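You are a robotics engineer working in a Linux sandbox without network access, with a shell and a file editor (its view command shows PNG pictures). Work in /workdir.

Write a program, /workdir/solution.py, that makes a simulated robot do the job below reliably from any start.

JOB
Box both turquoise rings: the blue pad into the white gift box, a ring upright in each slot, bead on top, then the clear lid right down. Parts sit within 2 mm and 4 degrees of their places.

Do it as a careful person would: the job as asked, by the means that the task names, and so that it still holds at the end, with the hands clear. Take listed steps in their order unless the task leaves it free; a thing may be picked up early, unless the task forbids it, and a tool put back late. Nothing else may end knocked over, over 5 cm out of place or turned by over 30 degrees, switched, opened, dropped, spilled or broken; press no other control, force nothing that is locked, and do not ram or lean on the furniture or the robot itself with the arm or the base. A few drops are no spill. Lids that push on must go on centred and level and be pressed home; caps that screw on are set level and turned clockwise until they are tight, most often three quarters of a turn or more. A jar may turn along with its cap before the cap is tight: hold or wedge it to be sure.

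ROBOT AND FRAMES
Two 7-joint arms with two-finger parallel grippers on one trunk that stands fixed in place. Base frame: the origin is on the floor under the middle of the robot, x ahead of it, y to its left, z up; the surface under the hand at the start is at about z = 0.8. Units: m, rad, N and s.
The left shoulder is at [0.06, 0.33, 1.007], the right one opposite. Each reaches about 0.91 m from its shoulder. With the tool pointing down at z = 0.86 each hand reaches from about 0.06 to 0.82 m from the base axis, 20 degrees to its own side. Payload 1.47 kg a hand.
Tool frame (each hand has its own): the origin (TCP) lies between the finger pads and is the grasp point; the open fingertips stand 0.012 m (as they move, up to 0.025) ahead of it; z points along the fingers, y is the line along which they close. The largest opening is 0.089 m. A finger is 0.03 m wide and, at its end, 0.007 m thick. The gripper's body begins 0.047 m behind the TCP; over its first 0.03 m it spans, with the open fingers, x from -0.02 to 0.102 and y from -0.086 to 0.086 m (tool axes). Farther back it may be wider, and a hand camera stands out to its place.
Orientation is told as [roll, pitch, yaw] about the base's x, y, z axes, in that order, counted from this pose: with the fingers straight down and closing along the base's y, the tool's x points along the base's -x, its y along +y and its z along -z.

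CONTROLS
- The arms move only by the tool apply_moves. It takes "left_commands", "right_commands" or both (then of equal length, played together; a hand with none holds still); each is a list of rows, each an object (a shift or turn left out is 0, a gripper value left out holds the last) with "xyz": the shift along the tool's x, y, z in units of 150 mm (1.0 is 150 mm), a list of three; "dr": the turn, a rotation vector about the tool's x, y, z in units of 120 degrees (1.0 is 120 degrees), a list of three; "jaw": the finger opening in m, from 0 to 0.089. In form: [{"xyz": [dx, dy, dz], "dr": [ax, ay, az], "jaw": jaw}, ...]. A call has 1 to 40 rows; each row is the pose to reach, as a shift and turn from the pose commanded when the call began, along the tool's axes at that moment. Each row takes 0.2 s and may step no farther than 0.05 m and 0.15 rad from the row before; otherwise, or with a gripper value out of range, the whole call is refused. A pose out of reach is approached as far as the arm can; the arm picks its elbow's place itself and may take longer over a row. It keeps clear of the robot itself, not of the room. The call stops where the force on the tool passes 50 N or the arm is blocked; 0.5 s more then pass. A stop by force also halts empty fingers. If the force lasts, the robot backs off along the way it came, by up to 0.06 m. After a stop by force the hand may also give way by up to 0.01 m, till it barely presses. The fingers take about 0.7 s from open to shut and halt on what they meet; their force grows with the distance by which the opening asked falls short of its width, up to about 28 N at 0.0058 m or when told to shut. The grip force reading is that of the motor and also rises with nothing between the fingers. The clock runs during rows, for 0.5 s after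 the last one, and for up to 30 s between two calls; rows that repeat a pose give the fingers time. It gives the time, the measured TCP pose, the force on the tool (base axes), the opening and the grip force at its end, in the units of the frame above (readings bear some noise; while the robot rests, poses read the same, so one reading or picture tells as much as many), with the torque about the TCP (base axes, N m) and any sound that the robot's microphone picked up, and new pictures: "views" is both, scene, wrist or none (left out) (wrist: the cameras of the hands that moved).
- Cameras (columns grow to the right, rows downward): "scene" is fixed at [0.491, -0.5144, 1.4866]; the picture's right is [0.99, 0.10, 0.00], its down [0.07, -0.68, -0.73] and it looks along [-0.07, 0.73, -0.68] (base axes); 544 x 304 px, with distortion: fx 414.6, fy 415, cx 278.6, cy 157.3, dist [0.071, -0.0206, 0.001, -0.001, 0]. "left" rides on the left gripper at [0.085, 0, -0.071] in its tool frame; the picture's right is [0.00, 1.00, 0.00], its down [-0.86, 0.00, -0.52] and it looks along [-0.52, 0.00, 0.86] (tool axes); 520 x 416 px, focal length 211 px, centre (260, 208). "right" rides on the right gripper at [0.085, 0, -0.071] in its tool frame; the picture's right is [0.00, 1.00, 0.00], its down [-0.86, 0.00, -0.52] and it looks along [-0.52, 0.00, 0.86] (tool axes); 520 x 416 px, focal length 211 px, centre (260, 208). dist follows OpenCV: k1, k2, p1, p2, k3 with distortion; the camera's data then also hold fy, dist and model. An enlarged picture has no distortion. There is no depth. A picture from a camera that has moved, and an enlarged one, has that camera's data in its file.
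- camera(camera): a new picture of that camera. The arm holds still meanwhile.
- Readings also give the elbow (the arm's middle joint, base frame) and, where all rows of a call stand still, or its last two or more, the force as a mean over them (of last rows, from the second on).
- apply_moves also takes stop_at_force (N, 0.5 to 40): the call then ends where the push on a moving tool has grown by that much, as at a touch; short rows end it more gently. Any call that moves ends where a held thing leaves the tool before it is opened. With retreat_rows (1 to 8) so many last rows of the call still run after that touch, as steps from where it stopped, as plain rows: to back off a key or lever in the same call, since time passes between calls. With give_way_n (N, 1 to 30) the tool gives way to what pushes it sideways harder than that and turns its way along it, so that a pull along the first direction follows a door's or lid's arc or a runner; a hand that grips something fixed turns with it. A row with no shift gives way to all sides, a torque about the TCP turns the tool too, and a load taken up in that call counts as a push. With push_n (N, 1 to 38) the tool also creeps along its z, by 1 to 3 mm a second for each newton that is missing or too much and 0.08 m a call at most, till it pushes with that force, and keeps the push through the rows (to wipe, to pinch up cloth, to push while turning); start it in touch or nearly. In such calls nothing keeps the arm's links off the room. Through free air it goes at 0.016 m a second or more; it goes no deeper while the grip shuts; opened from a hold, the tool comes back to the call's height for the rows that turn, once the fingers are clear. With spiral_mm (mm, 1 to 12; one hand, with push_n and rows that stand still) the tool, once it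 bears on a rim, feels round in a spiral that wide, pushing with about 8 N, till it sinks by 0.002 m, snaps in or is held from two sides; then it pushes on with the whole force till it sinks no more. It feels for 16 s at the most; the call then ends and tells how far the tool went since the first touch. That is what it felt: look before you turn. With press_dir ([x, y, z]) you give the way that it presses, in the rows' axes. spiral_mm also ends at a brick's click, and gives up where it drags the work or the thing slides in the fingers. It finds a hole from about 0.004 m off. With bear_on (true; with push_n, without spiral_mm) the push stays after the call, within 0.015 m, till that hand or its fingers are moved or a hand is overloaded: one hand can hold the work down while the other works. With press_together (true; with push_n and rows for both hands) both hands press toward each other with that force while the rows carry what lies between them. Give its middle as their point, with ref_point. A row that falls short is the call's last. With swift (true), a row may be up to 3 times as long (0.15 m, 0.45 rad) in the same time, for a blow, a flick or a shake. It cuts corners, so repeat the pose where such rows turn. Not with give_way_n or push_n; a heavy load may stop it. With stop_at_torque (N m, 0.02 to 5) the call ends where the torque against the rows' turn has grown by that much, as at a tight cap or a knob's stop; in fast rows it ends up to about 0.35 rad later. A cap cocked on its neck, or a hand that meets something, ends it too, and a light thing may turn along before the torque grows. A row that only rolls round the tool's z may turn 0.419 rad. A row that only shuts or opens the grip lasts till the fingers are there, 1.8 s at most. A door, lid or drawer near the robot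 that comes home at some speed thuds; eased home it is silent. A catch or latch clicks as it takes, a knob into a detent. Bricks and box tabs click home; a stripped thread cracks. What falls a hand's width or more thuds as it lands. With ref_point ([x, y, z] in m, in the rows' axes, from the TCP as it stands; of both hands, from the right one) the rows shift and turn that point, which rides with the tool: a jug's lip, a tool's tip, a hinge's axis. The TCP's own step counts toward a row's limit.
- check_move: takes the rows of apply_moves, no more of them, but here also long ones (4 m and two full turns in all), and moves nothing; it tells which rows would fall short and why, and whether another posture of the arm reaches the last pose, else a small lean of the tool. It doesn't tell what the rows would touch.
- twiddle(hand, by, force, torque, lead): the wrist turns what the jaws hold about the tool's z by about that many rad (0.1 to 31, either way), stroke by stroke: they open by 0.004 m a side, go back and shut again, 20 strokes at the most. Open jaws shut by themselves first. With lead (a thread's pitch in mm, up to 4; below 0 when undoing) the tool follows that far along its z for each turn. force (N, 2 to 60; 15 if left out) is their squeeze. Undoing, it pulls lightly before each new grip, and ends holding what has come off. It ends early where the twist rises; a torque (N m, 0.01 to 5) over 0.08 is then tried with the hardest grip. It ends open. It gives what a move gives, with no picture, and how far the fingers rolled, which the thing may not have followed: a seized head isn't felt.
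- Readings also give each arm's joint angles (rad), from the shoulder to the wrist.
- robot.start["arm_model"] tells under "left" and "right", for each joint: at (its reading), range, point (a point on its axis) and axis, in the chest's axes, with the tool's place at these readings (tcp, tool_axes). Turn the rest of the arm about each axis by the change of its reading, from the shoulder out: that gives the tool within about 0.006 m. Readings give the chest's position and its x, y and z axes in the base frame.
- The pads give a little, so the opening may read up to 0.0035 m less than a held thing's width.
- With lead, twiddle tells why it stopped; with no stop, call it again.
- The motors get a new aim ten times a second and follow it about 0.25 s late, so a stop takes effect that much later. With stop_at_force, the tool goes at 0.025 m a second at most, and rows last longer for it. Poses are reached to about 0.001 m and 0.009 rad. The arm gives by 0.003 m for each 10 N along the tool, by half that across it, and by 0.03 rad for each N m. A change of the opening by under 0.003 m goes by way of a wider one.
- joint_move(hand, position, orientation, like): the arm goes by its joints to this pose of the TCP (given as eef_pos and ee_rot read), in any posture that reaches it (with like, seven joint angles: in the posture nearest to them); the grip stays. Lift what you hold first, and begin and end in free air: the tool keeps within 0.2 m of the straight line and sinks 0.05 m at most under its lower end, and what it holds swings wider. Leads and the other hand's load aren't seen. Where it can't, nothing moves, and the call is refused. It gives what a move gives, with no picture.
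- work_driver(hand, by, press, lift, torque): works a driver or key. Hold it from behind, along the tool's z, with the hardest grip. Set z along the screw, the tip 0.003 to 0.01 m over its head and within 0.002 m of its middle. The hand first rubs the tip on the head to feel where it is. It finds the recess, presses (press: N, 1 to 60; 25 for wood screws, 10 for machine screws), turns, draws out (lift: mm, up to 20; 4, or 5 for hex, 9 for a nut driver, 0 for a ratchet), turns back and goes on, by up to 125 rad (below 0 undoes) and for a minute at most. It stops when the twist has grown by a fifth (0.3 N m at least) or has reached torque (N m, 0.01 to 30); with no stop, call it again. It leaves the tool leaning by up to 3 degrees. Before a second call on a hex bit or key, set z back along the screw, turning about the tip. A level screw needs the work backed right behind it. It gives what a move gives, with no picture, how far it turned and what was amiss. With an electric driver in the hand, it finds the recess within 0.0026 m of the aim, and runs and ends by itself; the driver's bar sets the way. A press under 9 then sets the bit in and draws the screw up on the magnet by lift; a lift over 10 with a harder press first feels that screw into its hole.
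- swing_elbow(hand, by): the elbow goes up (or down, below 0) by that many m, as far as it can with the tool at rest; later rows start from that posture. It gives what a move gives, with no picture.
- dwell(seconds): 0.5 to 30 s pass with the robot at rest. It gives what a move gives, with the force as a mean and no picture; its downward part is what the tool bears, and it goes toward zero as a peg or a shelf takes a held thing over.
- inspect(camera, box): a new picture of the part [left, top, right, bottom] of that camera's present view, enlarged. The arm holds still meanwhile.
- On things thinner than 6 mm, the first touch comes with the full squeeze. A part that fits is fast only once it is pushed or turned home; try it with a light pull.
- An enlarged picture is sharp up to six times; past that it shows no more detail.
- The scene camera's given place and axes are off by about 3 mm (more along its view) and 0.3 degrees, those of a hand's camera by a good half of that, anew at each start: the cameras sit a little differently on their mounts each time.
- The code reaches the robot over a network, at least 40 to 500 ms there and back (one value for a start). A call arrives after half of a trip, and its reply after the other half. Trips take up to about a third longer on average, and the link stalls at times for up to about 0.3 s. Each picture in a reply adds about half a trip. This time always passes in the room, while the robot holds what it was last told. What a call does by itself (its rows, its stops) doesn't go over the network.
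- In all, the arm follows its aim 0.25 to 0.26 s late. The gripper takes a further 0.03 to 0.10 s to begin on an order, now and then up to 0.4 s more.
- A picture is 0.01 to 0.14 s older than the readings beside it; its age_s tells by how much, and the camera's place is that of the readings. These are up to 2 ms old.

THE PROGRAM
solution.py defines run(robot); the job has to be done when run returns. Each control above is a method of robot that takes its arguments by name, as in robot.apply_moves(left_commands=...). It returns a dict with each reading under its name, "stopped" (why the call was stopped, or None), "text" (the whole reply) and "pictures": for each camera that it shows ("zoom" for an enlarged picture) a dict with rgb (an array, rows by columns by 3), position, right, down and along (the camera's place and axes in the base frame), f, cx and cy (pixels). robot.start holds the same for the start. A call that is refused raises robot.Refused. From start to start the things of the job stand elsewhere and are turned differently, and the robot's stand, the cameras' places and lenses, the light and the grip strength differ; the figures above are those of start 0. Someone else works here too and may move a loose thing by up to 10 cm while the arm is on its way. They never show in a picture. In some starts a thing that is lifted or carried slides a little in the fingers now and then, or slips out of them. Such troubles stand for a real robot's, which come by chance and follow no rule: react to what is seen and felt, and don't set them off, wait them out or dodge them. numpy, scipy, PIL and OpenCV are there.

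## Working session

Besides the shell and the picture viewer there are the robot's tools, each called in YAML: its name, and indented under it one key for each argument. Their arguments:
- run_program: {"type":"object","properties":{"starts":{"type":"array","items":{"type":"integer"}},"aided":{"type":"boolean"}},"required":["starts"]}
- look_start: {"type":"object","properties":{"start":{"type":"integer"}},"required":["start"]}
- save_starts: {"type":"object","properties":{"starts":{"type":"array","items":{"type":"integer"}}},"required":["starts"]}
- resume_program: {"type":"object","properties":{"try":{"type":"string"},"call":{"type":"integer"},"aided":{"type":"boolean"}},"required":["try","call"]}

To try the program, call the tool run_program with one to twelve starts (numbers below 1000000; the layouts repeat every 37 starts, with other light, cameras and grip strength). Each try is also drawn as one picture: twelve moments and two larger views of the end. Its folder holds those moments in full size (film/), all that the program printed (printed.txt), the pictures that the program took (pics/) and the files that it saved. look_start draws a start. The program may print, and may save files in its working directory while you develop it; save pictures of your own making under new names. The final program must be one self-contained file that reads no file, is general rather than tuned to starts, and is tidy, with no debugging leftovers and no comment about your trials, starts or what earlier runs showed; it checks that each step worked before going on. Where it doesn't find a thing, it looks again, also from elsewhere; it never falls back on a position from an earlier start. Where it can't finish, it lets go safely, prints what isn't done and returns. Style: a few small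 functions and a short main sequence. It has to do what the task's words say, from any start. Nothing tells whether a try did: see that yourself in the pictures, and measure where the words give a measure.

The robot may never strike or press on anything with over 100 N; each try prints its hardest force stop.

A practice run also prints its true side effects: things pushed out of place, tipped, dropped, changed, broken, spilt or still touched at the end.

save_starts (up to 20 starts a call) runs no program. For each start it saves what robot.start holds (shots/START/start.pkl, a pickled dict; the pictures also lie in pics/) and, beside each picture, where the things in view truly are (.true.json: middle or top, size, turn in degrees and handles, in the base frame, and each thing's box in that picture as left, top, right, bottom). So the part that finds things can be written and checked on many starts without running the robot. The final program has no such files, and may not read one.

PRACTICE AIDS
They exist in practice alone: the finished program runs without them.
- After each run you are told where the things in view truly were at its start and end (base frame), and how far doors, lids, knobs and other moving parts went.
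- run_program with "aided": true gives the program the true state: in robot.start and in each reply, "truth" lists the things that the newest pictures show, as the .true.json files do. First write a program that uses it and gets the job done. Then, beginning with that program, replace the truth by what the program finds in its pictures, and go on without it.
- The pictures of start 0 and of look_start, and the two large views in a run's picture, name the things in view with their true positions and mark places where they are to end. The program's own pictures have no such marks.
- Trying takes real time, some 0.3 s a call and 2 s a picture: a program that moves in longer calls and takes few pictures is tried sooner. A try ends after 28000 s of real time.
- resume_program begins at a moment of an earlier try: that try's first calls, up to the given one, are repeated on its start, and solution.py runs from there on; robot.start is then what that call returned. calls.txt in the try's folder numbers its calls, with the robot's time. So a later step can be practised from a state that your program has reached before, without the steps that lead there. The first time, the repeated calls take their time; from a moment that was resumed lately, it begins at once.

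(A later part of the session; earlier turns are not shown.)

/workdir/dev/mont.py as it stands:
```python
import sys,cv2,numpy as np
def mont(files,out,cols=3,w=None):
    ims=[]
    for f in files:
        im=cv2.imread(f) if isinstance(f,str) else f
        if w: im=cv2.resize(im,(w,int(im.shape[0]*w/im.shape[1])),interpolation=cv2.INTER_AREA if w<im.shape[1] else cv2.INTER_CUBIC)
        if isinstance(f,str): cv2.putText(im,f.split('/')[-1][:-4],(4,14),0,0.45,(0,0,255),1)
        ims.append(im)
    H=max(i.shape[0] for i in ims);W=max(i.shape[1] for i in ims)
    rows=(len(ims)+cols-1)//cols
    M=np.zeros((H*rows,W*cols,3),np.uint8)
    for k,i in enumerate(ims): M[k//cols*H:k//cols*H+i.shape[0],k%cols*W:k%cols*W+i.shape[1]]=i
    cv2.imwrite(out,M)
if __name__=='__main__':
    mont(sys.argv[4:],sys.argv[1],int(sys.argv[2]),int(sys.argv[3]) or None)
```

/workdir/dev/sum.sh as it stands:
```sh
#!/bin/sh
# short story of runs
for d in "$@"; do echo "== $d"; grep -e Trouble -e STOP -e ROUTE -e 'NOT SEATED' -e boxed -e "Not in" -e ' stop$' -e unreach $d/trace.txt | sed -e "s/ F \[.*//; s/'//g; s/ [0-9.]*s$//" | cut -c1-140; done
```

run_program:
  starts: [27,28,29,30,32,33,34,35,36,18,31,74]

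```text
start 27: the program ran to its end; ended at 344 s after 214 calls; force stops 0; side effects: none; picture: runs/026_start27/film.png
truly, at the start (base frame, m): gift box middle [0.687, -0.022, 0.809], turned -37.0 degrees; slotted pad middle [0.55, 0.057, 0.81], turned 153.0 degrees; turquoise ring middle [0.522, -0.064, 0.813], turned -124.0 degrees; turquoise ring middle [0.59, -0.067, 0.813], turned -132.0 degrees; clear lid middle [0.704, -0.142, 0.817], turned -23.0 degrees; ring holder middle [0.57, -0.017, 0.809], turned -90.0 degrees; side nippers middle [0.576, -0.394, 0.806], turned 92.0 degrees; drying cloth middle [0.651, 0.253, 0.801]
truly, at the end (base frame, m): gift box middle [0.688, -0.021, 0.809], turned -37.0 degrees; slotted pad middle [0.688, -0.021, 0.814], turned 53.0 degrees; turquoise ring middle [0.696, -0.027, 0.826], turned -126.0 degrees; turquoise ring middle [0.68, -0.015, 0.826], turned -127.0 degrees; clear lid middle [0.688, -0.021, 0.829], turned -37.0 degrees; side nippers middle [0.576, -0.394, 0.806], turned 92.0 degrees; side nippers handle middle [0.614, -0.399, 0.806], turned to 25.0 degrees (shut 25.0, open 0.0); drying cloth middle [0.651, 0.253, 0.801]; lamp shade middle [0.717, -0.493, 1.149], turned to 0.0 degrees (shut -40.0, open 40.0); ring holder middle [0.57, -0.017, 0.809], turned -90.0 degrees
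truly, parts that move: side nippers handle turns from 25 (shut) to 0 (open) degrees: 25 at the start, 25 to 25 on the way, 25 at the end; round-nose pliers handle turns from 18 (shut) to 0 (open) degrees: 18.3 at the start, 18.3 to 18.3 on the way, 18.3 at the end; lamp shade turns from -40 (shut) to 40 (open) degrees: 0 at the start, 0 to 0 on the way, 0 at the end
[344] Both rings are boxed.

start 28: the program ran to its end; ended at 363 s after 230 calls; force stops 0; side effects: none; picture: runs/026_start28/film.png
truly, at the start (base frame, m): gift box middle [0.611, 0.015, 0.809], turned 72.0 degrees; slotted pad middle [0.543, 0.144, 0.81], turned 36.0 degrees; turquoise ring middle [0.479, 0.086, 0.813], turned -56.0 degrees; turquoise ring middle [0.459, -0.061, 0.813], turned -36.0 degrees; clear lid middle [0.59, -0.099, 0.817], turned -140.0 degrees; ring holder middle [0.47, 0.033, 0.809], turned -90.0 degrees; drying cloth middle [0.551, 0.303, 0.801]; side nippers middle [0.477, -0.344, 0.806], turned 92.0 degrees; side nippers handle middle [0.514, -0.349, 0.806], turned to 25.0 degrees (shut 25.0, open 0.0); lamp shade middle [0.617, -0.443, 1.149], turned to 0.0 degrees (shut -40.0, open 40.0); round-nose pliers middle [0.704, -0.324, 0.805], turned -32.0 degrees; round-nose pliers handle middle [0.674, -0.349, 0.806], turned to 18.3 degrees (shut 18.0, open 0.0); buffing block middle [0.796, -0.064, 0.824]; silver wire spool middle [0.811, -0.222, 0.828], turned -90.0 degrees
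truly, at the end (base frame, m): gift box middle [0.61, 0.017, 0.809], turned 71.0 degrees; slotted pad middle [0.61, 0.018, 0.814], turned 71.0 degrees; turquoise ring middle [0.6, 0.021, 0.826], turned -109.0 degrees; turquoise ring middle [0.62, 0.015, 0.826], turned -109.0 degrees; clear lid middle [0.61, 0.017, 0.829], turned 161.0 degrees; side nippers middle [0.477, -0.344, 0.806], turned 92.0 degrees; side nippers handle middle [0.514, -0.349, 0.806], turned to 25.0 degrees (shut 25.0, open 0.0); lamp shade middle [0.617, -0.443, 1.149], turned to 0.0 degrees (shut -40.0, open 40.0); drying cloth middle [0.551, 0.303, 0.801]; ring holder middle [0.47, 0.033, 0.809], turned -90.0 degrees; crimping pliers middle [0.548, -0.538, 0.805], turned 10.0 degrees; round-nose pliers handle middle [0.674, -0.349, 0.806], turned to 18.3 degrees (shut 18.0, open 0.0); crimping pliers handle middle [0.547, -0.567, 0.805], turned to 15.8 degrees (shut 16.0, open 0.0); round-nose pliers middle [0.704, -0.324, 0.805], turned -32.0 degrees; flat-nose pliers middle [0.689, -0.432, 0.805], turned -6.0 degrees; flat-nose pliers handle middle [0.676, -0.463, 0.806], turned to 13.4 degrees (shut 13.0, open 0.0)
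truly, parts that move: side nippers handle turns from 25 (shut) to 0 (open) degrees: 25 at the start, 25 to 25 on the way, 25 at the end; lamp shade turns from -40 (shut) to 40 (open) degrees: 0 at the start, 0 to 0 on the way, 0 at the end; round-nose pliers handle turns from 18 (shut) to 0 (open) degrees: 18.3 at the start, 18.3 to 18.3 on the way, 18.3 at the end; crimping pliers handle turns from 16 (shut) to 0 (open) degrees: 15.8 at the start, 15.8 to 15.8 on the way, 15.8 at the end; flat-nose pliers handle turns from 13 (shut) to 0 (open) degrees: 13.4 at the start, 13.4 to 13.4 on the way, 13.4 at the end
[363] Both rings are boxed.

start 29: the program ran to its end; ended at 374 s after 242 calls; force stops 0; side effects: none; picture: runs/026_start29/film.png
truly, at the start (base frame, m): gift box middle [0.641, -0.043, 0.809], turned 59.0 degrees; slotted pad middle [0.547, 0.096, 0.81], turned 51.0 degrees; turquoise ring middle [0.498, -0.081, 0.813], turned -92.0 degrees; turquoise ring middle [0.567, -0.008, 0.813], turned 162.0 degrees; clear lid middle [0.533, -0.153, 0.817], turned -8.0 degrees; side nippers middle [0.476, -0.394, 0.806], turned 92.0 degrees; ring holder middle [0.47, -0.017, 0.809], turned -90.0 degrees; side nippers handle middle [0.514, -0.399, 0.806], turned to 25.0 degrees (shut 25.0, open 0.0); drying cloth middle [0.551, 0.253, 0.801]; round-nose pliers handle middle [0.674, -0.4, 0.806], turned to 18.3 degrees (shut 18.0, open 0.0); round-nose pliers middle [0.704, -0.374, 0.805], turned -32.0 degrees
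truly, at the end (base frame, m): gift box middle [0.642, -0.042, 0.809], turned 59.0 degrees; slotted pad middle [0.641, -0.042, 0.814], turned -31.0 degrees; turquoise ring middle [0.647, -0.033, 0.826], turned -31.0 degrees; turquoise ring middle [0.636, -0.051, 0.826], turned 149.0 degrees; clear lid middle [0.642, -0.042, 0.829], turned 59.0 degrees; side nippers middle [0.476, -0.394, 0.806], turned 92.0 degrees; side nippers handle middle [0.514, -0.399, 0.806], turned to 25.0 degrees (shut 25.0, open 0.0); drying cloth middle [0.551, 0.253, 0.801]; ring holder middle [0.47, -0.017, 0.809], turned -90.0 degrees; round-nose pliers handle middle [0.674, -0.4, 0.806], turned to 18.3 degrees (shut 18.0, open 0.0); round-nose pliers middle [0.704, -0.374, 0.805], turned -32.0 degrees; flat-nose pliers middle [0.689, -0.482, 0.805], turned -6.0 degrees; crimping pliers handle middle [0.546, -0.618, 0.805], turned to 15.8 degrees (shut 16.0, open 0.0)
truly, parts that move: side nippers handle turns from 25 (shut) to 0 (open) degrees: 25 at the start, 25 to 25 on the way, 25 at the end; round-nose pliers handle turns from 18 (shut) to 0 (open) degrees: 18.3 at the start, 18.3 to 18.3 on the way, 18.3 at the end; flat-nose pliers handle turns from 13 (shut) to 0 (open) degrees: 13.4 at the start, 13.4 to 13.4 on the way, 13.4 at the end; crimping pliers handle turns from 16 (shut) to 0 (open) degrees: 15.8 at the start, 15.8 to 15.8 on the way, 15.8 at the end
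[374] Both rings are boxed.

start 30: the program ran to its end; ended at 678 s after 449 calls; force stops 0; side effects: none; picture: runs/026_start30/film.png
truly, at the start (base frame, m): gift box middle [0.691, -0.066, 0.809], turned 123.0 degrees; slotted pad middle [0.619, 0.031, 0.81], turned 42.0 degrees; turquoise ring middle [0.514, 0.001, 0.813], turned -135.0 degrees; turquoise ring middle [0.583, -0.132, 0.813], turned -93.0 degrees; clear lid middle [0.665, -0.199, 0.817], turned -39.0 degrees; ring holder middle [0.57, -0.067, 0.809], turned -90.0 degrees; side nippers middle [0.576, -0.444, 0.806], turned 92.0 degrees; lamp shade middle [0.717, -0.543, 1.149], turned to 0.0 degrees (shut -40.0, open 40.0); drying cloth middle [0.651, 0.203, 0.801]; side nippers handle middle [0.614, -0.449, 0.806], turned to 25.0 degrees (shut 25.0, open 0.0)
truly, at the end (base frame, m): gift box middle [0.687, -0.058, 0.809], turned 123.0 degrees; slotted pad middle [0.687, -0.058, 0.814], turned 33.0 degrees; turquoise ring middle [0.692, -0.067, 0.826], turned -147.0 degrees; turquoise ring middle [0.681, -0.049, 0.826], turned -147.0 degrees; clear lid middle [0.687, -0.058, 0.829], turned -57.0 degrees; side nippers middle [0.576, -0.444, 0.806], turned 92.0 degrees; side nippers handle middle [0.614, -0.449, 0.806], turned to 25.0 degrees (shut 25.0, open 0.0); ring holder middle [0.569, -0.066, 0.809], turned -90.0 degrees; drying cloth middle [0.651, 0.203, 0.801]; lamp shade middle [0.717, -0.543, 1.149], turned to 0.0 degrees (shut -40.0, open 40.0)
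truly, parts that move: lamp shade turns from -40 (shut) to 40 (open) degrees: 0 at the start, 0 to 0 on the way, 0 at the end; side nippers handle turns from 25 (shut) to 0 (open) degrees: 25 at the start, 25 to 25 on the way, 25 at the end; round-nose pliers handle turns from 18 (shut) to 0 (open) degrees: 18.3 at the start, 18.3 to 18.3 on the way, 18.3 at the end
[394] Trouble: the second ring would not go into its place
[678] Both rings are boxed.

start 32: the program ran to its end; ended at 1015 s after 599 calls; force stops 0; side effects: none; picture: runs/026_start32/film.png
truly, at the start (base frame, m): gift box middle [0.675, -0.071, 0.809], turned -46.0 degrees; slotted pad middle [0.509, 0.053, 0.81], turned -116.0 degrees; turquoise ring middle [0.45, -0.038, 0.82], turned -95.0 degrees; turquoise ring middle [0.576, -0.046, 0.813], turned -51.0 degrees; clear lid middle [0.625, -0.197, 0.817], turned -92.0 degrees; side nippers middle [0.476, -0.394, 0.806], turned 92.0 degrees; side nippers handle middle [0.514, -0.399, 0.806], turned to 25.0 degrees (shut 25.0, open 0.0); ring holder middle [0.471, -0.04, 0.809], turned -95.0 degrees; lamp shade middle [0.617, -0.493, 1.149], turned to 0.0 degrees (shut -40.0, open 40.0); drying cloth middle [0.551, 0.253, 0.801]; round-nose pliers handle middle [0.674, -0.4, 0.806], turned to 18.3 degrees (shut 18.0, open 0.0); round-nose pliers middle [0.704, -0.374, 0.805], turned -32.0 degrees; crimping pliers middle [0.548, -0.588, 0.805], turned 10.0 degrees; flat-nose pliers middle [0.689, -0.482, 0.805], turned -6.0 degrees
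truly, at the end (base frame, m): gift box middle [0.674, -0.07, 0.809], turned -47.0 degrees; slotted pad middle [0.674, -0.07, 0.814], turned -137.0 degrees; turquoise ring middle [0.46, -0.041, 0.822], turned -85.0 degrees; turquoise ring middle [0.682, -0.078, 0.826], turned 44.0 degrees; clear lid middle [0.625, -0.197, 0.817], turned -92.0 degrees; side nippers middle [0.476, -0.394, 0.806], turned 92.0 degrees; side nippers handle middle [0.514, -0.399, 0.806], turned to 25.0 degrees (shut 25.0, open 0.0); drying cloth middle [0.551, 0.253, 0.801]; lamp shade middle [0.617, -0.493, 1.149], turned to 0.0 degrees (shut -40.0, open 40.0); ring holder middle [0.471, -0.04, 0.809], turned -95.0 degrees; round-nose pliers handle middle [0.674, -0.4, 0.806], turned to 18.3 degrees (shut 18.0, open 0.0); round-nose pliers middle [0.704, -0.374, 0.805], turned -32.0 degrees; flat-nose pliers middle [0.689, -0.482, 0.805], turned -6.0 degrees; crimping pliers handle middle [0.546, -0.618, 0.805], turned to 15.8 degrees (shut 16.0, open 0.0)
truly, parts that move: side nippers handle turns from 25 (shut) to 0 (open) degrees: 25 at the start, 25 to 25 on the way, 25 at the end; lamp shade turns from -40 (shut) to 40 (open) degrees: 0 at the start, 0 to 0 on the way, 0 at the end; round-nose pliers handle turns from 18 (shut) to 0 (open) degrees: 18.3 at the start, 18.3 to 18.3 on the way, 18.3 at the end; flat-nose pliers handle turns from 13 (shut) to 0 (open) degrees: 13.4 at the start, 13.4 to 13.4 on the way, 13.4 at the end; crimping pliers handle turns from 16 (shut) to 0 (open) degrees: 15.8 at the start, 15.8 to 15.8 on the way, 15.8 at the end
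[201] Trouble: the right hand met something or lost its load
[346] Trouble: the pad is not where it was
[710] Trouble: the right hand met something or lost its load
[771] Trouble: no way to take hold of the second ring
[892] Trouble: no way to take hold of the second ring
[945] Trouble: no way to take hold of the second ring
[998] Trouble: no way to take hold of the second ring
[1015] Not in place: second ring, lid

start 33: the program ran to its end; ended at 329 s after 209 calls; force stops 0; side effects: none; picture: runs/026_start33/film.png
truly, at the start (base frame, m): gift box middle [0.588, 0.121, 0.809], turned 118.0 degrees; slotted pad middle [0.606, 0.026, 0.81], turned -92.0 degrees; turquoise ring middle [0.475, -0.062, 0.813], turned 76.0 degrees; turquoise ring middle [0.548, -0.025, 0.813], turned 121.0 degrees; clear lid middle [0.577, -0.091, 0.817], turned -157.0 degrees; side nippers middle [0.476, -0.344, 0.806], turned 92.0 degrees; side nippers handle middle [0.514, -0.349, 0.806], turned to 25.0 degrees (shut 25.0, open 0.0); lamp shade middle [0.617, -0.443, 1.149], turned to 0.0 degrees (shut -40.0, open 40.0); ring holder middle [0.47, 0.033, 0.809], turned -90.0 degrees; round-nose pliers handle middle [0.674, -0.35, 0.806], turned to 18.3 degrees (shut 18.0, open 0.0); round-nose pliers middle [0.704, -0.324, 0.805], turned -32.0 degrees; drying cloth middle [0.551, 0.303, 0.801]; flat-nose pliers middle [0.689, -0.432, 0.805], turned -6.0 degrees; crimping pliers middle [0.548, -0.538, 0.805], turned 10.0 degrees; flat-nose pliers handle middle [0.676, -0.463, 0.806], turned to 13.4 degrees (shut 13.0, open 0.0)
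truly, at the end (base frame, m): gift box middle [0.592, 0.122, 0.809], turned 118.0 degrees; slotted pad middle [0.592, 0.122, 0.814], turned -62.0 degrees; turquoise ring middle [0.583, 0.118, 0.826], turned 118.0 degrees; turquoise ring middle [0.601, 0.127, 0.826], turned 117.0 degrees; clear lid middle [0.592, 0.123, 0.829], turned -62.0 degrees; side nippers middle [0.476, -0.344, 0.806], turned 92.0 degrees; side nippers handle middle [0.514, -0.349, 0.806], turned to 25.0 degrees (shut 25.0, open 0.0); lamp shade middle [0.617, -0.443, 1.149], turned to 0.0 degrees (shut -40.0, open 40.0); drying cloth middle [0.551, 0.303, 0.801]; ring holder middle [0.47, 0.033, 0.809], turned -90.0 degrees; crimping pliers middle [0.548, -0.538, 0.805], turned 10.0 degrees; round-nose pliers handle middle [0.674, -0.35, 0.806], turned to 18.3 degrees (shut 18.0, open 0.0); crimping pliers handle middle [0.546, -0.568, 0.805], turned to 15.8 degrees (shut 16.0, open 0.0); round-nose pliers middle [0.704, -0.324, 0.805], turned -32.0 degrees; flat-nose pliers middle [0.689, -0.432, 0.805], turned -6.0 degrees; flat-nose pliers handle middle [0.676, -0.463, 0.806], turned to 13.4 degrees (shut 13.0, open 0.0)
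truly, parts that move: side nippers handle turns from 25 (shut) to 0 (open) degrees: 25 at the start, 25 to 25 on the way, 25 at the end; lamp shade turns from -40 (shut) to 40 (open) degrees: 0 at the start, 0 to 0 on the way, 0 at the end; round-nose pliers handle turns from 18 (shut) to 0 (open) degrees: 18.3 at the start, 18.3 to 18.3 on the way, 18.3 at the end; flat-nose pliers handle turns from 13 (shut) to 0 (open) degrees: 13.4 at the start, 13.4 to 13.4 on the way, 13.4 at the end; crimping pliers handle turns from 16 (shut) to 0 (open) degrees: 15.8 at the start, 15.8 to 15.8 on the way, 15.8 at the end
[329] Both rings are boxed.

start 34: the program ran to its end; ended at 341 s after 231 calls; force stops 0; side effects: none; picture: runs/026_start34/film.png
truly, at the start (base frame, m): gift box middle [0.567, -0.025, 0.809], turned -166.0 degrees; slotted pad middle [0.56, 0.075, 0.81], turned -172.0 degrees; turquoise ring middle [0.425, -0.047, 0.813], turned 16.0 degrees; turquoise ring middle [0.476, -0.038, 0.813], turned 61.0 degrees; clear lid middle [0.589, -0.131, 0.817], turned 139.0 degrees; lamp shade middle [0.617, -0.443, 1.149], turned to 0.0 degrees (shut -40.0, open 40.0); side nippers middle [0.476, -0.344, 0.806], turned 92.0 degrees; ring holder middle [0.47, 0.033, 0.809], turned -90.0 degrees; side nippers handle middle [0.514, -0.349, 0.806], turned to 25.0 degrees (shut 25.0, open 0.0); drying cloth middle [0.551, 0.303, 0.801]; round-nose pliers handle middle [0.674, -0.35, 0.806], turned to 18.3 degrees (shut 18.0, open 0.0); round-nose pliers middle [0.704, -0.324, 0.805], turned -32.0 degrees; crimping pliers middle [0.548, -0.538, 0.805], turned 10.0 degrees; flat-nose pliers middle [0.689, -0.432, 0.805], turned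 -6.0 degrees
truly, at the end (base frame, m): gift box middle [0.567, -0.025, 0.809], turned -166.0 degrees; slotted pad middle [0.568, -0.025, 0.814], turned 104.0 degrees; turquoise ring middle [0.558, -0.028, 0.826], turned -77.0 degrees; turquoise ring middle [0.578, -0.023, 0.826], turned 103.0 degrees; clear lid middle [0.567, -0.025, 0.829], turned 104.0 degrees; side nippers middle [0.476, -0.344, 0.806], turned 92.0 degrees; side nippers handle middle [0.514, -0.349, 0.806], turned to 25.0 degrees (shut 25.0, open 0.0); lamp shade middle [0.617, -0.443, 1.149], turned to 0.0 degrees (shut -40.0, open 40.0); drying cloth middle [0.551, 0.303, 0.801]; ring holder middle [0.47, 0.033, 0.809], turned -90.0 degrees; crimping pliers middle [0.548, -0.538, 0.805], turned 10.0 degrees; round-nose pliers handle middle [0.674, -0.35, 0.806], turned to 18.3 degrees (shut 18.0, open 0.0); crimping pliers handle middle [0.546, -0.568, 0.805], turned to 15.8 degrees (shut 16.0, open 0.0); round-nose pliers middle [0.704, -0.324, 0.805], turned -32.0 degrees; flat-nose pliers middle [0.689, -0.432, 0.805], turned -6.0 degrees; flat-nose pliers handle middle [0.676, -0.463, 0.806], turned to 13.4 degrees (shut 13.0, open 0.0)
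truly, parts that move: lamp shade turns from -40 (shut) to 40 (open) degrees: 0 at the start, 0 to 0 on the way, 0 at the end; side nippers handle turns from 25 (shut) to 0 (open) degrees: 25 at the start, 25 to 25 on the way, 25 at the end; round-nose pliers handle turns from 18 (shut) to 0 (open) degrees: 18.3 at the start, 18.3 to 18.3 on the way, 18.3 at the end; flat-nose pliers handle turns from 13 (shut) to 0 (open) degrees: 13.4 at the start, 13.4 to 13.4 on the way, 13.4 at the end; crimping pliers handle turns from 16 (shut) to 0 (open) degrees: 15.8 at the start, 15.8 to 15.8 on the way, 15.8 at the end
[341] Both rings are boxed.

start 35: the program ran to its end; ended at 612 s after 316 calls; force stops 0; side effects: none; picture: runs/026_start35/film.png
truly, at the start (base frame, m): gift box middle [0.665, -0.079, 0.809], turned -83.0 degrees; slotted pad middle [0.503, 0.102, 0.81], turned -125.0 degrees; turquoise ring middle [0.444, 0.022, 0.813], turned -14.0 degrees; turquoise ring middle [0.649, 0.039, 0.813], turned -15.0 degrees; clear lid middle [0.653, -0.183, 0.817], turned -56.0 degrees; drying cloth middle [0.601, 0.253, 0.801]; ring holder middle [0.52, -0.017, 0.809], turned -90.0 degrees; side nippers middle [0.526, -0.394, 0.806], turned 92.0 degrees; side nippers handle middle [0.564, -0.399, 0.806], turned to 25.0 degrees (shut 25.0, open 0.0); lamp shade middle [0.667, -0.493, 1.149], turned to 0.0 degrees (shut -40.0, open 40.0)
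truly, at the end (base frame, m): gift box middle [0.666, -0.081, 0.809], turned -84.0 degrees; slotted pad middle [0.597, 0.007, 0.81], turned 110.0 degrees; turquoise ring middle [0.444, 0.022, 0.813], turned -14.0 degrees; turquoise ring middle [0.649, 0.039, 0.813], turned -15.0 degrees; clear lid middle [0.653, -0.183, 0.817], turned -56.0 degrees; side nippers middle [0.526, -0.394, 0.806], turned 92.0 degrees; side nippers handle middle [0.564, -0.399, 0.806], turned to 25.0 degrees (shut 25.0, open 0.0); drying cloth middle [0.601, 0.253, 0.801]; lamp shade middle [0.667, -0.493, 1.149], turned to 0.0 degrees (shut -40.0, open 40.0); ring holder middle [0.519, -0.017, 0.809], turned -90.0 degrees; crimping pliers middle [0.598, -0.588, 0.805], turned 10.0 degrees; round-nose pliers handle middle [0.724, -0.4, 0.806], turned to 18.3 degrees (shut 18.0, open 0.0)
truly, parts that move: side nippers handle turns from 25 (shut) to 0 (open) degrees: 25 at the start, 25 to 25 on the way, 25 at the end; lamp shade turns from -40 (shut) to 40 (open) degrees: 0 at the start, 0 to 0 on the way, 0 at the end; round-nose pliers handle turns from 18 (shut) to 0 (open) degrees: 18.3 at the start, 18.3 to 18.3 on the way, 18.3 at the end
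[126] Trouble: the right hand met something or lost its load
[372] Trouble: the right hand met something or lost its load
[522] Trouble: the right hand met something or lost its load
[596] Trouble: the right hand met something or lost its load
[612] Not in place: pad, first ring, second ring, lid

start 36: the program ran to its end; ended at 359 s after 211 calls; force stops 0; side effects: none; picture: runs/026_start36/film.png
truly, at the start (base frame, m): gift box middle [0.657, 0.086, 0.809], turned 75.0 degrees; slotted pad middle [0.633, 0.165, 0.81], turned 171.0 degrees; turquoise ring middle [0.56, -0.049, 0.813], turned -64.0 degrees; turquoise ring middle [0.524, -0.021, 0.813], turned 155.0 degrees; clear lid middle [0.707, -0.006, 0.817], turned 14.0 degrees; side nippers middle [0.526, -0.294, 0.806], turned 92.0 degrees; side nippers handle middle [0.564, -0.299, 0.806], turned to 25.0 degrees (shut 25.0, open 0.0); ring holder middle [0.52, 0.083, 0.809], turned -90.0 degrees; lamp shade middle [0.667, -0.393, 1.149], turned to 0.0 degrees (shut -40.0, open 40.0); drying cloth middle [0.601, 0.353, 0.801]; round-nose pliers handle middle [0.724, -0.3, 0.806], turned to 18.3 degrees (shut 18.0, open 0.0); round-nose pliers middle [0.754, -0.274, 0.805], turned -32.0 degrees
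truly, at the end (base frame, m): gift box middle [0.656, 0.085, 0.809], turned 75.0 degrees; slotted pad middle [0.656, 0.085, 0.814], turned 75.0 degrees; turquoise ring middle [0.666, 0.082, 0.826], turned -105.0 degrees; turquoise ring middle [0.646, 0.088, 0.826], turned -105.0 degrees; clear lid middle [0.657, 0.085, 0.829], turned -15.0 degrees; side nippers middle [0.526, -0.294, 0.806], turned 92.0 degrees; side nippers handle middle [0.564, -0.299, 0.806], turned to 25.0 degrees (shut 25.0, open 0.0); lamp shade middle [0.667, -0.393, 1.149], turned to 0.0 degrees (shut -40.0, open 40.0); drying cloth middle [0.601, 0.353, 0.801]; ring holder middle [0.52, 0.083, 0.809], turned -90.0 degrees; crimping pliers middle [0.598, -0.488, 0.805], turned 10.0 degrees; crimping pliers handle middle [0.596, -0.518, 0.805], turned to 15.8 degrees (shut 16.0, open 0.0); round-nose pliers handle middle [0.724, -0.3, 0.806], turned to 18.3 degrees (shut 18.0, open 0.0)
truly, parts that move: side nippers handle turns from 25 (shut) to 0 (open) degrees: 25 at the start, 25 to 25 on the way, 25 at the end; lamp shade turns from -40 (shut) to 40 (open) degrees: 0 at the start, 0 to 0 on the way, 0 at the end; round-nose pliers handle turns from 18 (shut) to 0 (open) degrees: 18.3 at the start, 18.3 to 18.3 on the way, 18.3 at the end; crimping pliers handle turns from 16 (shut) to 0 (open) degrees: 15.8 at the start, 15.8 to 15.8 on the way, 15.8 at the end
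[359] Both rings are boxed.

start 18: the program ran to its end; ended at 371 s after 242 calls; force stops 0; side effects: none; picture: runs/026_start18/film.png
truly, at the start (base frame, m): gift box middle [0.708, 0.042, 0.809], turned -170.0 degrees; slotted pad middle [0.596, 0.113, 0.81], turned -93.0 degrees; turquoise ring middle [0.471, -0.189, 0.813], turned 68.0 degrees; turquoise ring middle [0.617, -0.06, 0.813], turned -4.0 degrees; clear lid middle [0.626, -0.162, 0.817], turned 169.0 degrees; ring holder middle [0.52, -0.017, 0.809], turned -90.0 degrees; drying cloth middle [0.601, 0.253, 0.801]; side nippers middle [0.527, -0.394, 0.806], turned 92.0 degrees; side nippers handle middle [0.564, -0.399, 0.806], turned to 25.0 degrees (shut 25.0, open 0.0)
truly, at the end (base frame, m): gift box middle [0.709, 0.045, 0.809], turned -170.0 degrees; slotted pad middle [0.709, 0.045, 0.814], turned -170.0 degrees; turquoise ring middle [0.711, 0.035, 0.826], turned -170.0 degrees; turquoise ring middle [0.708, 0.055, 0.826], turned 10.0 degrees; clear lid middle [0.709, 0.045, 0.829], turned -80.0 degrees; side nippers middle [0.527, -0.394, 0.806], turned 92.0 degrees; side nippers handle middle [0.564, -0.399, 0.806], turned to 25.0 degrees (shut 25.0, open 0.0); drying cloth middle [0.601, 0.253, 0.801]; lamp shade middle [0.667, -0.493, 1.149], turned to 0.0 degrees (shut -40.0, open 40.0); ring holder middle [0.52, -0.017, 0.809], turned -90.0 degrees; crimping pliers middle [0.598, -0.588, 0.805], turned 10.0 degrees; round-nose pliers handle middle [0.724, -0.399, 0.806], turned to 18.3 degrees (shut 18.0, open 0.0)
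truly, parts that move: side nippers handle turns from 25 (shut) to 0 (open) degrees: 25 at the start, 25 to 25 on the way, 25 at the end; round-nose pliers handle turns from 18 (shut) to 0 (open) degrees: 18.3 at the start, 18.3 to 18.3 on the way, 18.3 at the end; lamp shade turns from -40 (shut) to 40 (open) degrees: 0 at the start, 0 to 0 on the way, 0 at the end
[371] Both rings are boxed.

start 31: the program ran to its end; ended at 511 s after 308 calls; force stops 0; side effects: none; picture: runs/026_start31/film.png
truly, at the start (base frame, m): gift box middle [0.708, -0.042, 0.809], turned -3.0 degrees; slotted pad middle [0.667, 0.069, 0.81], turned -86.0 degrees; turquoise ring middle [0.484, 0.072, 0.813], turned -128.0 degrees; turquoise ring middle [0.546, -0.12, 0.813], turned -179.0 degrees; clear lid middle [0.621, -0.138, 0.817], turned -1.0 degrees; drying cloth middle [0.601, 0.253, 0.801]; ring holder middle [0.52, -0.017, 0.809], turned -90.0 degrees; side nippers middle [0.526, -0.394, 0.806], turned 92.0 degrees; side nippers handle middle [0.564, -0.399, 0.806], turned to 25.0 degrees (shut 25.0, open 0.0)
truly, at the end (base frame, m): gift box middle [0.71, -0.042, 0.809], turned -3.0 degrees; slotted pad middle [0.71, -0.043, 0.814], turned 177.0 degrees; turquoise ring middle [0.71, -0.053, 0.826], turned -3.0 degrees; turquoise ring middle [0.711, -0.032, 0.826], turned 177.0 degrees; clear lid middle [0.71, -0.042, 0.829], turned -93.0 degrees; side nippers middle [0.526, -0.394, 0.806], turned 92.0 degrees; side nippers handle middle [0.564, -0.399, 0.806], turned to 25.0 degrees (shut 25.0, open 0.0); drying cloth middle [0.601, 0.253, 0.801]; ring holder middle [0.52, -0.017, 0.809], turned -90.0 degrees; crimping pliers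 middle [0.598, -0.588, 0.805], turned 10.0 degrees; round-nose pliers handle middle [0.724, -0.4, 0.806], turned to 18.3 degrees (shut 18.0, open 0.0)
truly, parts that move: side nippers handle turns from 25 (shut) to 0 (open) degrees: 25 at the start, 25 to 25 on the way, 25 at the end; round-nose pliers handle turns from 18 (shut) to 0 (open) degrees: 18.3 at the start, 18.3 to 18.3 on the way, 18.3 at the end
[116] Trouble: the fingers did not close on the pad
[511] Both rings are boxed.

start 74: the program ran to its end; ended at 765 s after 451 calls; force stops 0; side effects: none; picture: runs/026_start74/film.png
truly, at the start (base frame, m): gift box middle [0.605, 0.083, 0.809], turned 157.0 degrees; slotted pad middle [0.649, 0.195, 0.81], turned 29.0 degrees; turquoise ring middle [0.509, -0.08, 0.813], turned 36.0 degrees; turquoise ring middle [0.481, 0.007, 0.813], turned -51.0 degrees; clear lid middle [0.648, -0.022, 0.817], turned 7.0 degrees; ring holder middle [0.47, 0.083, 0.809], turned -90.0 degrees; side nippers middle [0.477, -0.294, 0.806], turned 92.0 degrees; lamp shade middle [0.617, -0.393, 1.149], turned to 0.0 degrees (shut -40.0, open 40.0); side nippers handle middle [0.514, -0.299, 0.806], turned to 25.0 degrees (shut 25.0, open 0.0); drying cloth middle [0.551, 0.353, 0.801]
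truly, at the end (base frame, m): gift box middle [0.607, 0.081, 0.809], turned 154.0 degrees; slotted pad middle [0.606, 0.081, 0.814], turned 63.0 degrees; turquoise ring middle [0.597, 0.085, 0.826], turned 63.0 degrees; turquoise ring middle [0.745, 0.044, 0.804], turned -107.0 degrees; clear lid middle [0.648, -0.022, 0.817], turned 7.0 degrees; side nippers middle [0.477, -0.294, 0.806], turned 92.0 degrees; side nippers handle middle [0.514, -0.299, 0.806], turned to 25.0 degrees (shut 25.0, open 0.0); lamp shade middle [0.617, -0.393, 1.149], turned to 0.0 degrees (shut -40.0, open 40.0); drying cloth middle [0.551, 0.353, 0.801]; ring holder middle [0.47, 0.083, 0.809], turned -90.0 degrees; crimping pliers middle [0.548, -0.488, 0.805], turned 10.0 degrees; crimping pliers handle middle [0.547, -0.517, 0.805], turned to 15.8 degrees (shut 16.0, open 0.0); round-nose pliers handle middle [0.674, -0.299, 0.806], turned to 18.3 degrees (shut 18.0, open 0.0); flat-nose pliers middle [0.689, -0.382, 0.805], turned -6.0 degrees; flat-nose pliers handle middle [0.676, -0.413, 0.806], turned to 13.4 degrees (shut 13.0, open 0.0); round-nose pliers middle [0.704, -0.274, 0.805], turned -32.0 degrees
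truly, parts that move: lamp shade turns from -40 (shut) to 40 (open) degrees: 0 at the start, 0 to 0 on the way, 0 at the end; side nippers handle turns from 25 (shut) to 0 (open) degrees: 25 at the start, 25 to 25 on the way, 25 at the end; round-nose pliers handle turns from 18 (shut) to 0 (open) degrees: 18.3 at the start, 18.3 to 18.3 on the way, 18.3 at the end; crimping pliers handle turns from 16 (shut) to 0 (open) degrees: 15.8 at the start, 15.8 to 15.8 on the way, 15.8 at the end; flat-nose pliers handle turns from 13 (shut) to 0 (open) degrees: 13.4 at the start, 13.4 to 13.4 on the way, 13.4 at the end
[186] Trouble: the left hand met something or lost its load
[435] Trouble: the fingers did not get round the first ring
[512] Trouble: the fingers did not get round the first ring
[586] Trouble: the fingers did not get round the first ring
[748] Trouble: the fingers did not get round the first ring
[765] Not in place: first ring, lid
```

```bash
cd /workdir; sh dev/sum.sh runs/026_start32 runs/026_start35 runs/026_start74 runs/026_start30 runs/026_start31
```

```text
== runs/026_start32
[113] ROUTE pad right to box cost 7.1 w 45 gc 0.0 open 53 [(tw156 ln3 st502), (tw159 ln3 st580)]
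[170] ROUTE first ring right to pad cost 3.2 w 11 gc 0.0 open 19 [(tw79 ln5 st524), (tw158 ln4 st581)]
[201]   STOP stopped in row 7 (right hand): the held thing left the tool; the commanded pose is now the 5.7 [623.3 -60.9 889.2] yaw -88.4 ti
[201] Trouble: the right hand met something or lost its load
[261] ROUTE second ring right to pad cost 3.4 w 11 gc 0.0 open 19 [(tw132 ln5 st404), (tw158 ln4 st581)]
[299]    feel [0.92 0.89 8.26]
[315] NOT SEATED second ring [-7.05  1.16 -6.07] [72.01 10.83 10.92]
[315] ROUTE second ring right to pad cost 90.3 w 15 gc 27 open 27 [(tw234 ln3 st610), (tw249 ln70 st550)]
[346] Trouble: the pad is not where it was
[369]    feel [ 1.28 -0.12  1.84]
[456] NOT SEATED second ring [-4.71 -0.26 -6.42] [74.88 13.47 12.3 ]
[456] ROUTE second ring right to None cost 85.5 w 15 gc 27 open 23 [(tw52 ln9 st583), (tw94 ln4 st518)]
[501]    feel [ 0.43 -0.64  1.05]
[529] ROUTE first ring right to pad cost 50.6 w 15 gc 23 open 23 [(tw90 ln51 st599), (tw71 ln30 st555)]
[624] ROUTE second ring right to ring holder cost 86.1 w 15 gc 27 open 23 [(tw96 ln51 st523), (tw43 ln30 st319)]
[667]    feel [-0.26  0.44  6.86]
[669]    feel [0.74 1.04 6.16]
[688]    feel [ 0.02 -0.13  6.57]
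[689]    feel [-0.18 -0.03  6.27]
[710]   STOP stopped in row 4 (right hand): the held thing left the tool; the commanded pose is now the 9.9 [429.2 -36.7 854.1] yaw -5.0 til
[710] Trouble: the right hand met something or lost its load
[771] Trouble: no way to take hold of the second ring
[800] NOT SEATED first ring [ 0.26 -0.07  0.32] [ 0.    0.01 -4.56]
[800] ROUTE first ring right to pad cost 3.9 w 11 gc 0.0 open 19 [(tw165 ln4 st572), (tw159 ln4 st579)]
[850]    feel [ 0.61 -0.28  2.18]
[892] Trouble: no way to take hold of the second ring
[945] Trouble: no way to take hold of the second ring
[998] Trouble: no way to take hold of the second ring
[1015] Not in place: second ring, lid
== runs/026_start35
[102] ROUTE pad right to box cost 1.6 w 45 gc 0.0 open 53 [(tw169 ln0 st545), (tw105 ln0 st585)]
[126]   STOP stopped in row 9 (right hand): the held thing left the tool; the commanded pose is now the 39.699999999999996 [627.2 -37.8 880.
[126] Trouble: the right hand met something or lost its load
[200] ROUTE pad right to box cost 1.4 w 45 gc 0.0 open 53 [(tw154 ln0 st538), (tw105 ln0 st585)]
[256] NOT SEATED pad [-0.27  0.34 20.33] [ 126.   -126.89   -0.34]
[256] ROUTE pad right to None cost 541.4 w 45 gc 25.0 open 53 [(tw106 ln1 st579), (tw100 ln0 st552)]
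[342] ROUTE pad right to box cost 0.4 w 45 gc 0.0 open 53 [(tw100 ln0 st549), (tw105 ln0 st584)]
[372]   STOP stopped in row 9 (right hand): the held thing left the tool; the commanded pose is now the 39.1 [664.7 -77.  881.2] yaw -83.2 t
[372] Trouble: the right hand met something or lost its load
[415] ROUTE pad right to None cost 40.5 w 45 gc 0.0 open 53 [(tw189 ln50 st403), (tw100 ln15 st567)]
[467]    feel [-0.05 -0.06  1.27]
[500] ROUTE pad right to box cost 0.9 w 45 gc 0.0 open 53 [(tw100 ln0 st549), (tw106 ln0 st585)]
[522]   STOP stopped in row 7 (right hand): the held thing left the tool; the commanded pose is now the 40.599999999999994 [535.1  72.2 881.
[522] Trouble: the right hand met something or lost its load
[572] ROUTE pad right to box cost 0.8 w 45 gc 0.0 open 53 [(tw100 ln0 st548), (tw106 ln0 st585)]
[596]   STOP stopped in row 8 (right hand): the held thing left the tool; the commanded pose is now the 40.4 [650.1 -65.1 881.4] yaw -81.0 t
[596] Trouble: the right hand met something or lost its load
[612] Not in place: pad, first ring, second ring, lid
== runs/026_start74
[104] ROUTE pad left to box cost 1.3 w 45 gc 0.0 open 53 [(tw41 ln0 st533), (tw91 ln0 st529)]
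[153] ROUTE first ring left to pad cost 1.1 w 11 gc 0.0 open 19 [(tw167 ln0 st461), (tw91 ln0 st520)]
[186]   STOP stopped in row 10 (left hand): the held thing left the tool; the commanded pose is now the 5.8 [580.3  74.9 886.9] yaw 74.8 til
[186] Trouble: the left hand met something or lost its load
[347] ROUTE second ring left to pad cost 0.5 w 11 gc 0.0 open 19 [(tw78 ln0 st538), (tw91 ln0 st520)]
[398]    feel [0.67 0.48 2.34]
[411] ROUTE first ring left to None cost 118.5 w 15 gc 23 open 23 [(tw184 ln23 st585), (tw126 ln24 st464)]
[435]    feel [0.8  0.05 6.26]
[435] Trouble: the fingers did not get round the first ring
[492] ROUTE first ring left to None cost 118.4 w 15 gc 23 open 23 [(tw5 ln23 st585), (tw92 ln24 st513)]
[512]    feel [-0.62 -0.45  5.2 ]
[512] Trouble: the fingers did not get round the first ring
[564] ROUTE first ring left to None cost 118.5 w 15 gc 23 open 23 [(tw184 ln23 st585), (tw126 ln24 st464)]
[585]    feel [0.42 0.16 1.09]
[586]    feel [-0.78  0.06  4.29]
[586] Trouble: the fingers did not get round the first ring
[615] NOT SEATED second ring [0.34 0.14 0.3 ] [5.79 2.88 4.2 ]
[615] ROUTE second ring left to pad cost 1.5 w 11 gc 0.0 open 19 [(tw94 ln6 st548), (tw90 ln0 st521)]
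[664]    feel [ 0.22  0.07 12.16]
[666]    feel [ 1.52 -0.03 11.86]
[725] ROUTE first ring left to None cost 118.5 w 15 gc 23 open 23 [(tw184 ln23 st585), (tw125 ln24 st457)]
[747]    feel [-0.22 -0.16  1.02]
[748]    feel [-0.12 -0.16  4.82]
[748] Trouble: the fingers did not get round the first ring
[765] Not in place: first ring, lid
== runs/026_start30
[90] ROUTE pad right to box cost 12.2 w 45 gc 0.0 open 53 [(tw170 ln4 st575), (tw169 ln3 st595)]
[137] ROUTE first ring right to pad cost 4.1 w 11 gc 0.0 open 19 [(tw113 ln5 st480), (tw169 ln4 st589)]
[192] ROUTE second ring right to pad cost 20.2 w 11 gc 0.0 open 19 [(tw172 ln5 st469), (tw168 ln5 st592)]
[238]    feel [ 0.59  0.5  12.13]
[241]    feel [-0.21 -0.8   9.73]
[268]    feel [-0.33 -0.4  11.4 ]
[270]    feel [ 0.77  0.3  11.3 ]
[283]    feel [-0.25  0.57 11.93]
[285]    feel [ 0.05  0.17 11.93]
[302]    feel [-0.6  -0.06 11.31]
[304]    feel [ 0.8  -0.46 11.11]
[323]    feel [ 1.33 -0.   12.52]
[325]    feel [ 0.83 -0.1  12.52]
[345]    feel [ 0.33  0.2  11.24]
[347]    feel [ 0.53  0.4  11.04]
[372]    feel [ 0.33  0.25 12.16]
[374]    feel [ 0.73  0.65 12.06]
[392]    feel [-0.46 -0.19 11.66]
[394]    feel [ 0.54  0.91 11.56]
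[394] Trouble: the second ring would not go into its place
[417]    feel [0.46 0.34 0.68]
[482] ROUTE second ring right to ring holder cost 84.2 w 15 gc 23 open 23 [(tw88 ln51 st528), (tw27 ln30 st398)]
[531]    feel [1.02 0.53 2.05]
[544] ROUTE second ring right to pad cost 19.1 w 11 gc 0.0 open 19 [(tw117 ln4 st512), (tw169 ln4 st592)]
[617] ROUTE lid right to box cost 4.8 w 58 gc 0.0 open 66 [(tw141 ln7 st520), (tw170 ln8 st578)]
[678] Both rings are boxed.
== runs/026_start31
[98] ROUTE pad right to box cost 25.2 w 45 gc 4.0 open 53 [(tw29 ln16 st589), (tw27 ln15 st574)]
[116] Trouble: the fingers did not close on the pad
[204] ROUTE pad right to box cost 19.3 w 45 gc 4.0 open 53 [(tw113 ln12 st555), (tw207 ln12 st589)]
[284] ROUTE second ring right to pad cost 7.9 w 11 gc 0.0 open 19 [(tw171 ln9 st562), (tw26 ln9 st593)]
[325]    feel [0.84 0.44 2.11]
[353] ROUTE first ring right to pad cost 23.0 w 11 gc 0.0 open 19 [(tw24 ln14 st396), (tw27 ln15 st584)]
[405]    feel [0.45 0.84 2.7 ]
[446]   unreachable right [(tw110 ln11 st544), (tw26 ln12 st592)]
[446] ROUTE lid right to box cost 8.0 w 58 gc 0.0 open 66 [(tw110 ln12 st506), (tw206 ln12 st592)]
[511] Both rings are boxed.
```

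```bash
cd /workdir && awk -F'[][]' '$2>=180 && $2<=310' runs/026_start30/trace.txt | cut -c1-170; ls runs/026_start30 | grep -e held -e hover | tr '\n' ' '
```

```text
[180]    feel [-0.11  0.59  1.93] F [ 0.  -0.5  1.5] 
[192]   fit pad [689.65 -65.09 803.47] yaw 33.1 tilt 0.2 q 0.93 2 c0.81 0.2s ov19
[192]   fit ring [684.18 -55.7  822.08] yaw 30.9 tilt 0.0 [684.18 -55.7  834.88] q 0.9 1.7s
[192] SEATED first ring [0.55 0.4  0.31] [ 0.  -0.  -2.2]
[192] ROUTE second ring right to pad cost 20.2 w 11 gc 0.0 open 19 ['(tw172 ln5 st469)', '(tw168 ln5 st592)'] 0.4s
[204]    feel [ 0.66  0.27 -0.49] F [-0.9  0.3  0.3] 
[206]    feel [ 0.66  0.17 -0.99] F [-0.2  1.1  0.6] 
[214]    settle [ 0.16  0.07 -0.59] 0.17
[216]  took second ring 10.7
[222]   in hand [ 0.16  0.16 -0.13] [-0.01  0.01  0.13] q 0.88 open 10.7
[222]   fit pad [689.63 -65.11 803.72] yaw 33.1 tilt 0.5 q 0.94 1 c0.82 0.1s ov24
[226]    feel [-0.81 -0.2   0.43] F [-0.5  0.4 -0.1] 
[237]    settle [ 0.09 -0.5  -0.27] 0.21
[238]    feel [ 0.59  0.5  12.13] F [ 0.6 -0.2  1.1] stop
[241]    feel [-0.21 -0.8   9.73] F [ 0.7 -0.5  1. ] stop
[246]   in hand [-0.86  2.43  0.71] [ 8.   -0.15  9.33] q 0.79 open 10.7
[246]   fit pad [686.55 -61.03 803.33] yaw 32.6 tilt 0.3 q 0.96 1 c0.77 0.7s ov26
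[254]   in hand [-0.08 -0.17  0.05] [ 0.64 -0.22 -1.87] q 0.82 open 10.7
[254]   fit pad [686.83 -60.92 803.68] yaw 32.7 tilt 0.0 q 0.92 1 c0.80 0.1s ov28
[263]    feel [ 0.47  0.2  -1.2 ] F [0.  0.1 0.4] 
[266]    settle [ 0.07  0.1  -0.2 ] 0.31
[268]    feel [-0.33 -0.4  11.4 ] F [-0.7 -0.8  0.7] stop
[270]    feel [ 0.77  0.3  11.3 ] F [-0.6 -0.7  0.3] stop
[274]   in hand [-0.05  0.06  0.  ] [ 0.04 -0.02  0.02] q 0.82 open 10.7
[274]   fit pad [686.09 -60.63 803.66] yaw 32.7 tilt 0.2 q 0.91 1 c0.75 0.1s ov30
[278]    feel [-0.95 -0.33 -0.47] F [ 0.4 -0.6 -0.2] 
[281]    settle [-0.15 -0.23 -0.27] 0.15
[283]    feel [-0.25  0.57 11.93] F [ 0.4 -0.4  0.9] stop
[285]    feel [ 0.05  0.17 11.93] F [-0.2  0.3  1.5] stop
[289]   in hand [-0.05  0.03 -0.06] [ 0.22 -0.02  0.  ] q 0.84 open 10.7
[289]   fit pad [686.1  -61.06 803.93] yaw 32.6 tilt 0.5 q 0.78 1 c0.79 1.8s ov32
[300]    feel [-0.3   0.04  0.01] F [0.2 0.2 0.6] 
[300]    settle [-0.3   0.04  0.01] 0.39
[302]    feel [-0.6  -0.06 11.31] F [-0.4 -0.3  0.2] stop
[304]    feel [ 0.8  -0.46 11.11] F [-0.1  0.2  1.4] stop
[308]   in hand [-0.11  0.05  0.01] [0.06 0.01 0.08] q 0.82 open 10.7
[308]   fit pad [685.89 -61.31 802.93] yaw 32.6 tilt 0.3 q 0.85 1 c0.78 1.5s ov34
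held246.pkl held352.pkl held378.pkl ov012_held.jpg ov016_hover.jpg ov017_held.jpg ov022_hover.jpg ov023_held.jpg ov025_held.jpg ov027_held.jpg ov029_held.jpg ov031_held.jpg ov033_held.jpg ov035_held.jpg ov037_held.jpg ov039_held.jpg ov050_hover.jpg ov051_held.jpg ov055_hover.jpg ov056_held.jpg ov066_held.jpg 
```

```bash
cd /workdir && cd runs/026_start30 && python3 ../../dev/mont.py ../../view/a.png 4 420 ov017_held.jpg ov018_pad.jpg ov020_ring.jpg ov021_ring.jpg ov022_hover.jpg ov023_held.jpg ov024_pad.jpg ov025_held.jpg ov026_pad.jpg ov027_held.jpg ov029_held.jpg ov039_held.jpg; awk -F'[][]' '$2>=150 && $2<=181' trace.txt | cut -c1-170
```

```text
[153]    feel [-0.4  -0.44 -0.21] F [ 0.5  0.4 -0.3] 
[155]    feel [-0.6   0.16 -0.51] F [-0.5 -0.8 -0.4] 
[160]    settle [-0.   -0.14 -0.81] 0.18
[162]  took first ring 10.9
[168]   in hand [ 0.07 -0.01 -0.04] [-0.09  0.01  0.06] q 0.81 open 10.9
[168]   fit pad [690.51 -65.61 803.73] yaw 34.0 tilt 0.5 q 0.92 1 c0.78 0.1s ov18
[172]    feel [ 0.09  0.89 -0.07] F [-0.7  0.5 -0.2] 
[176]    settle [ 0.09 -0.11  0.23] 0.24
[180]    feel [-0.11  0.59  1.93] F [ 0.  -0.5  1.5] 
```

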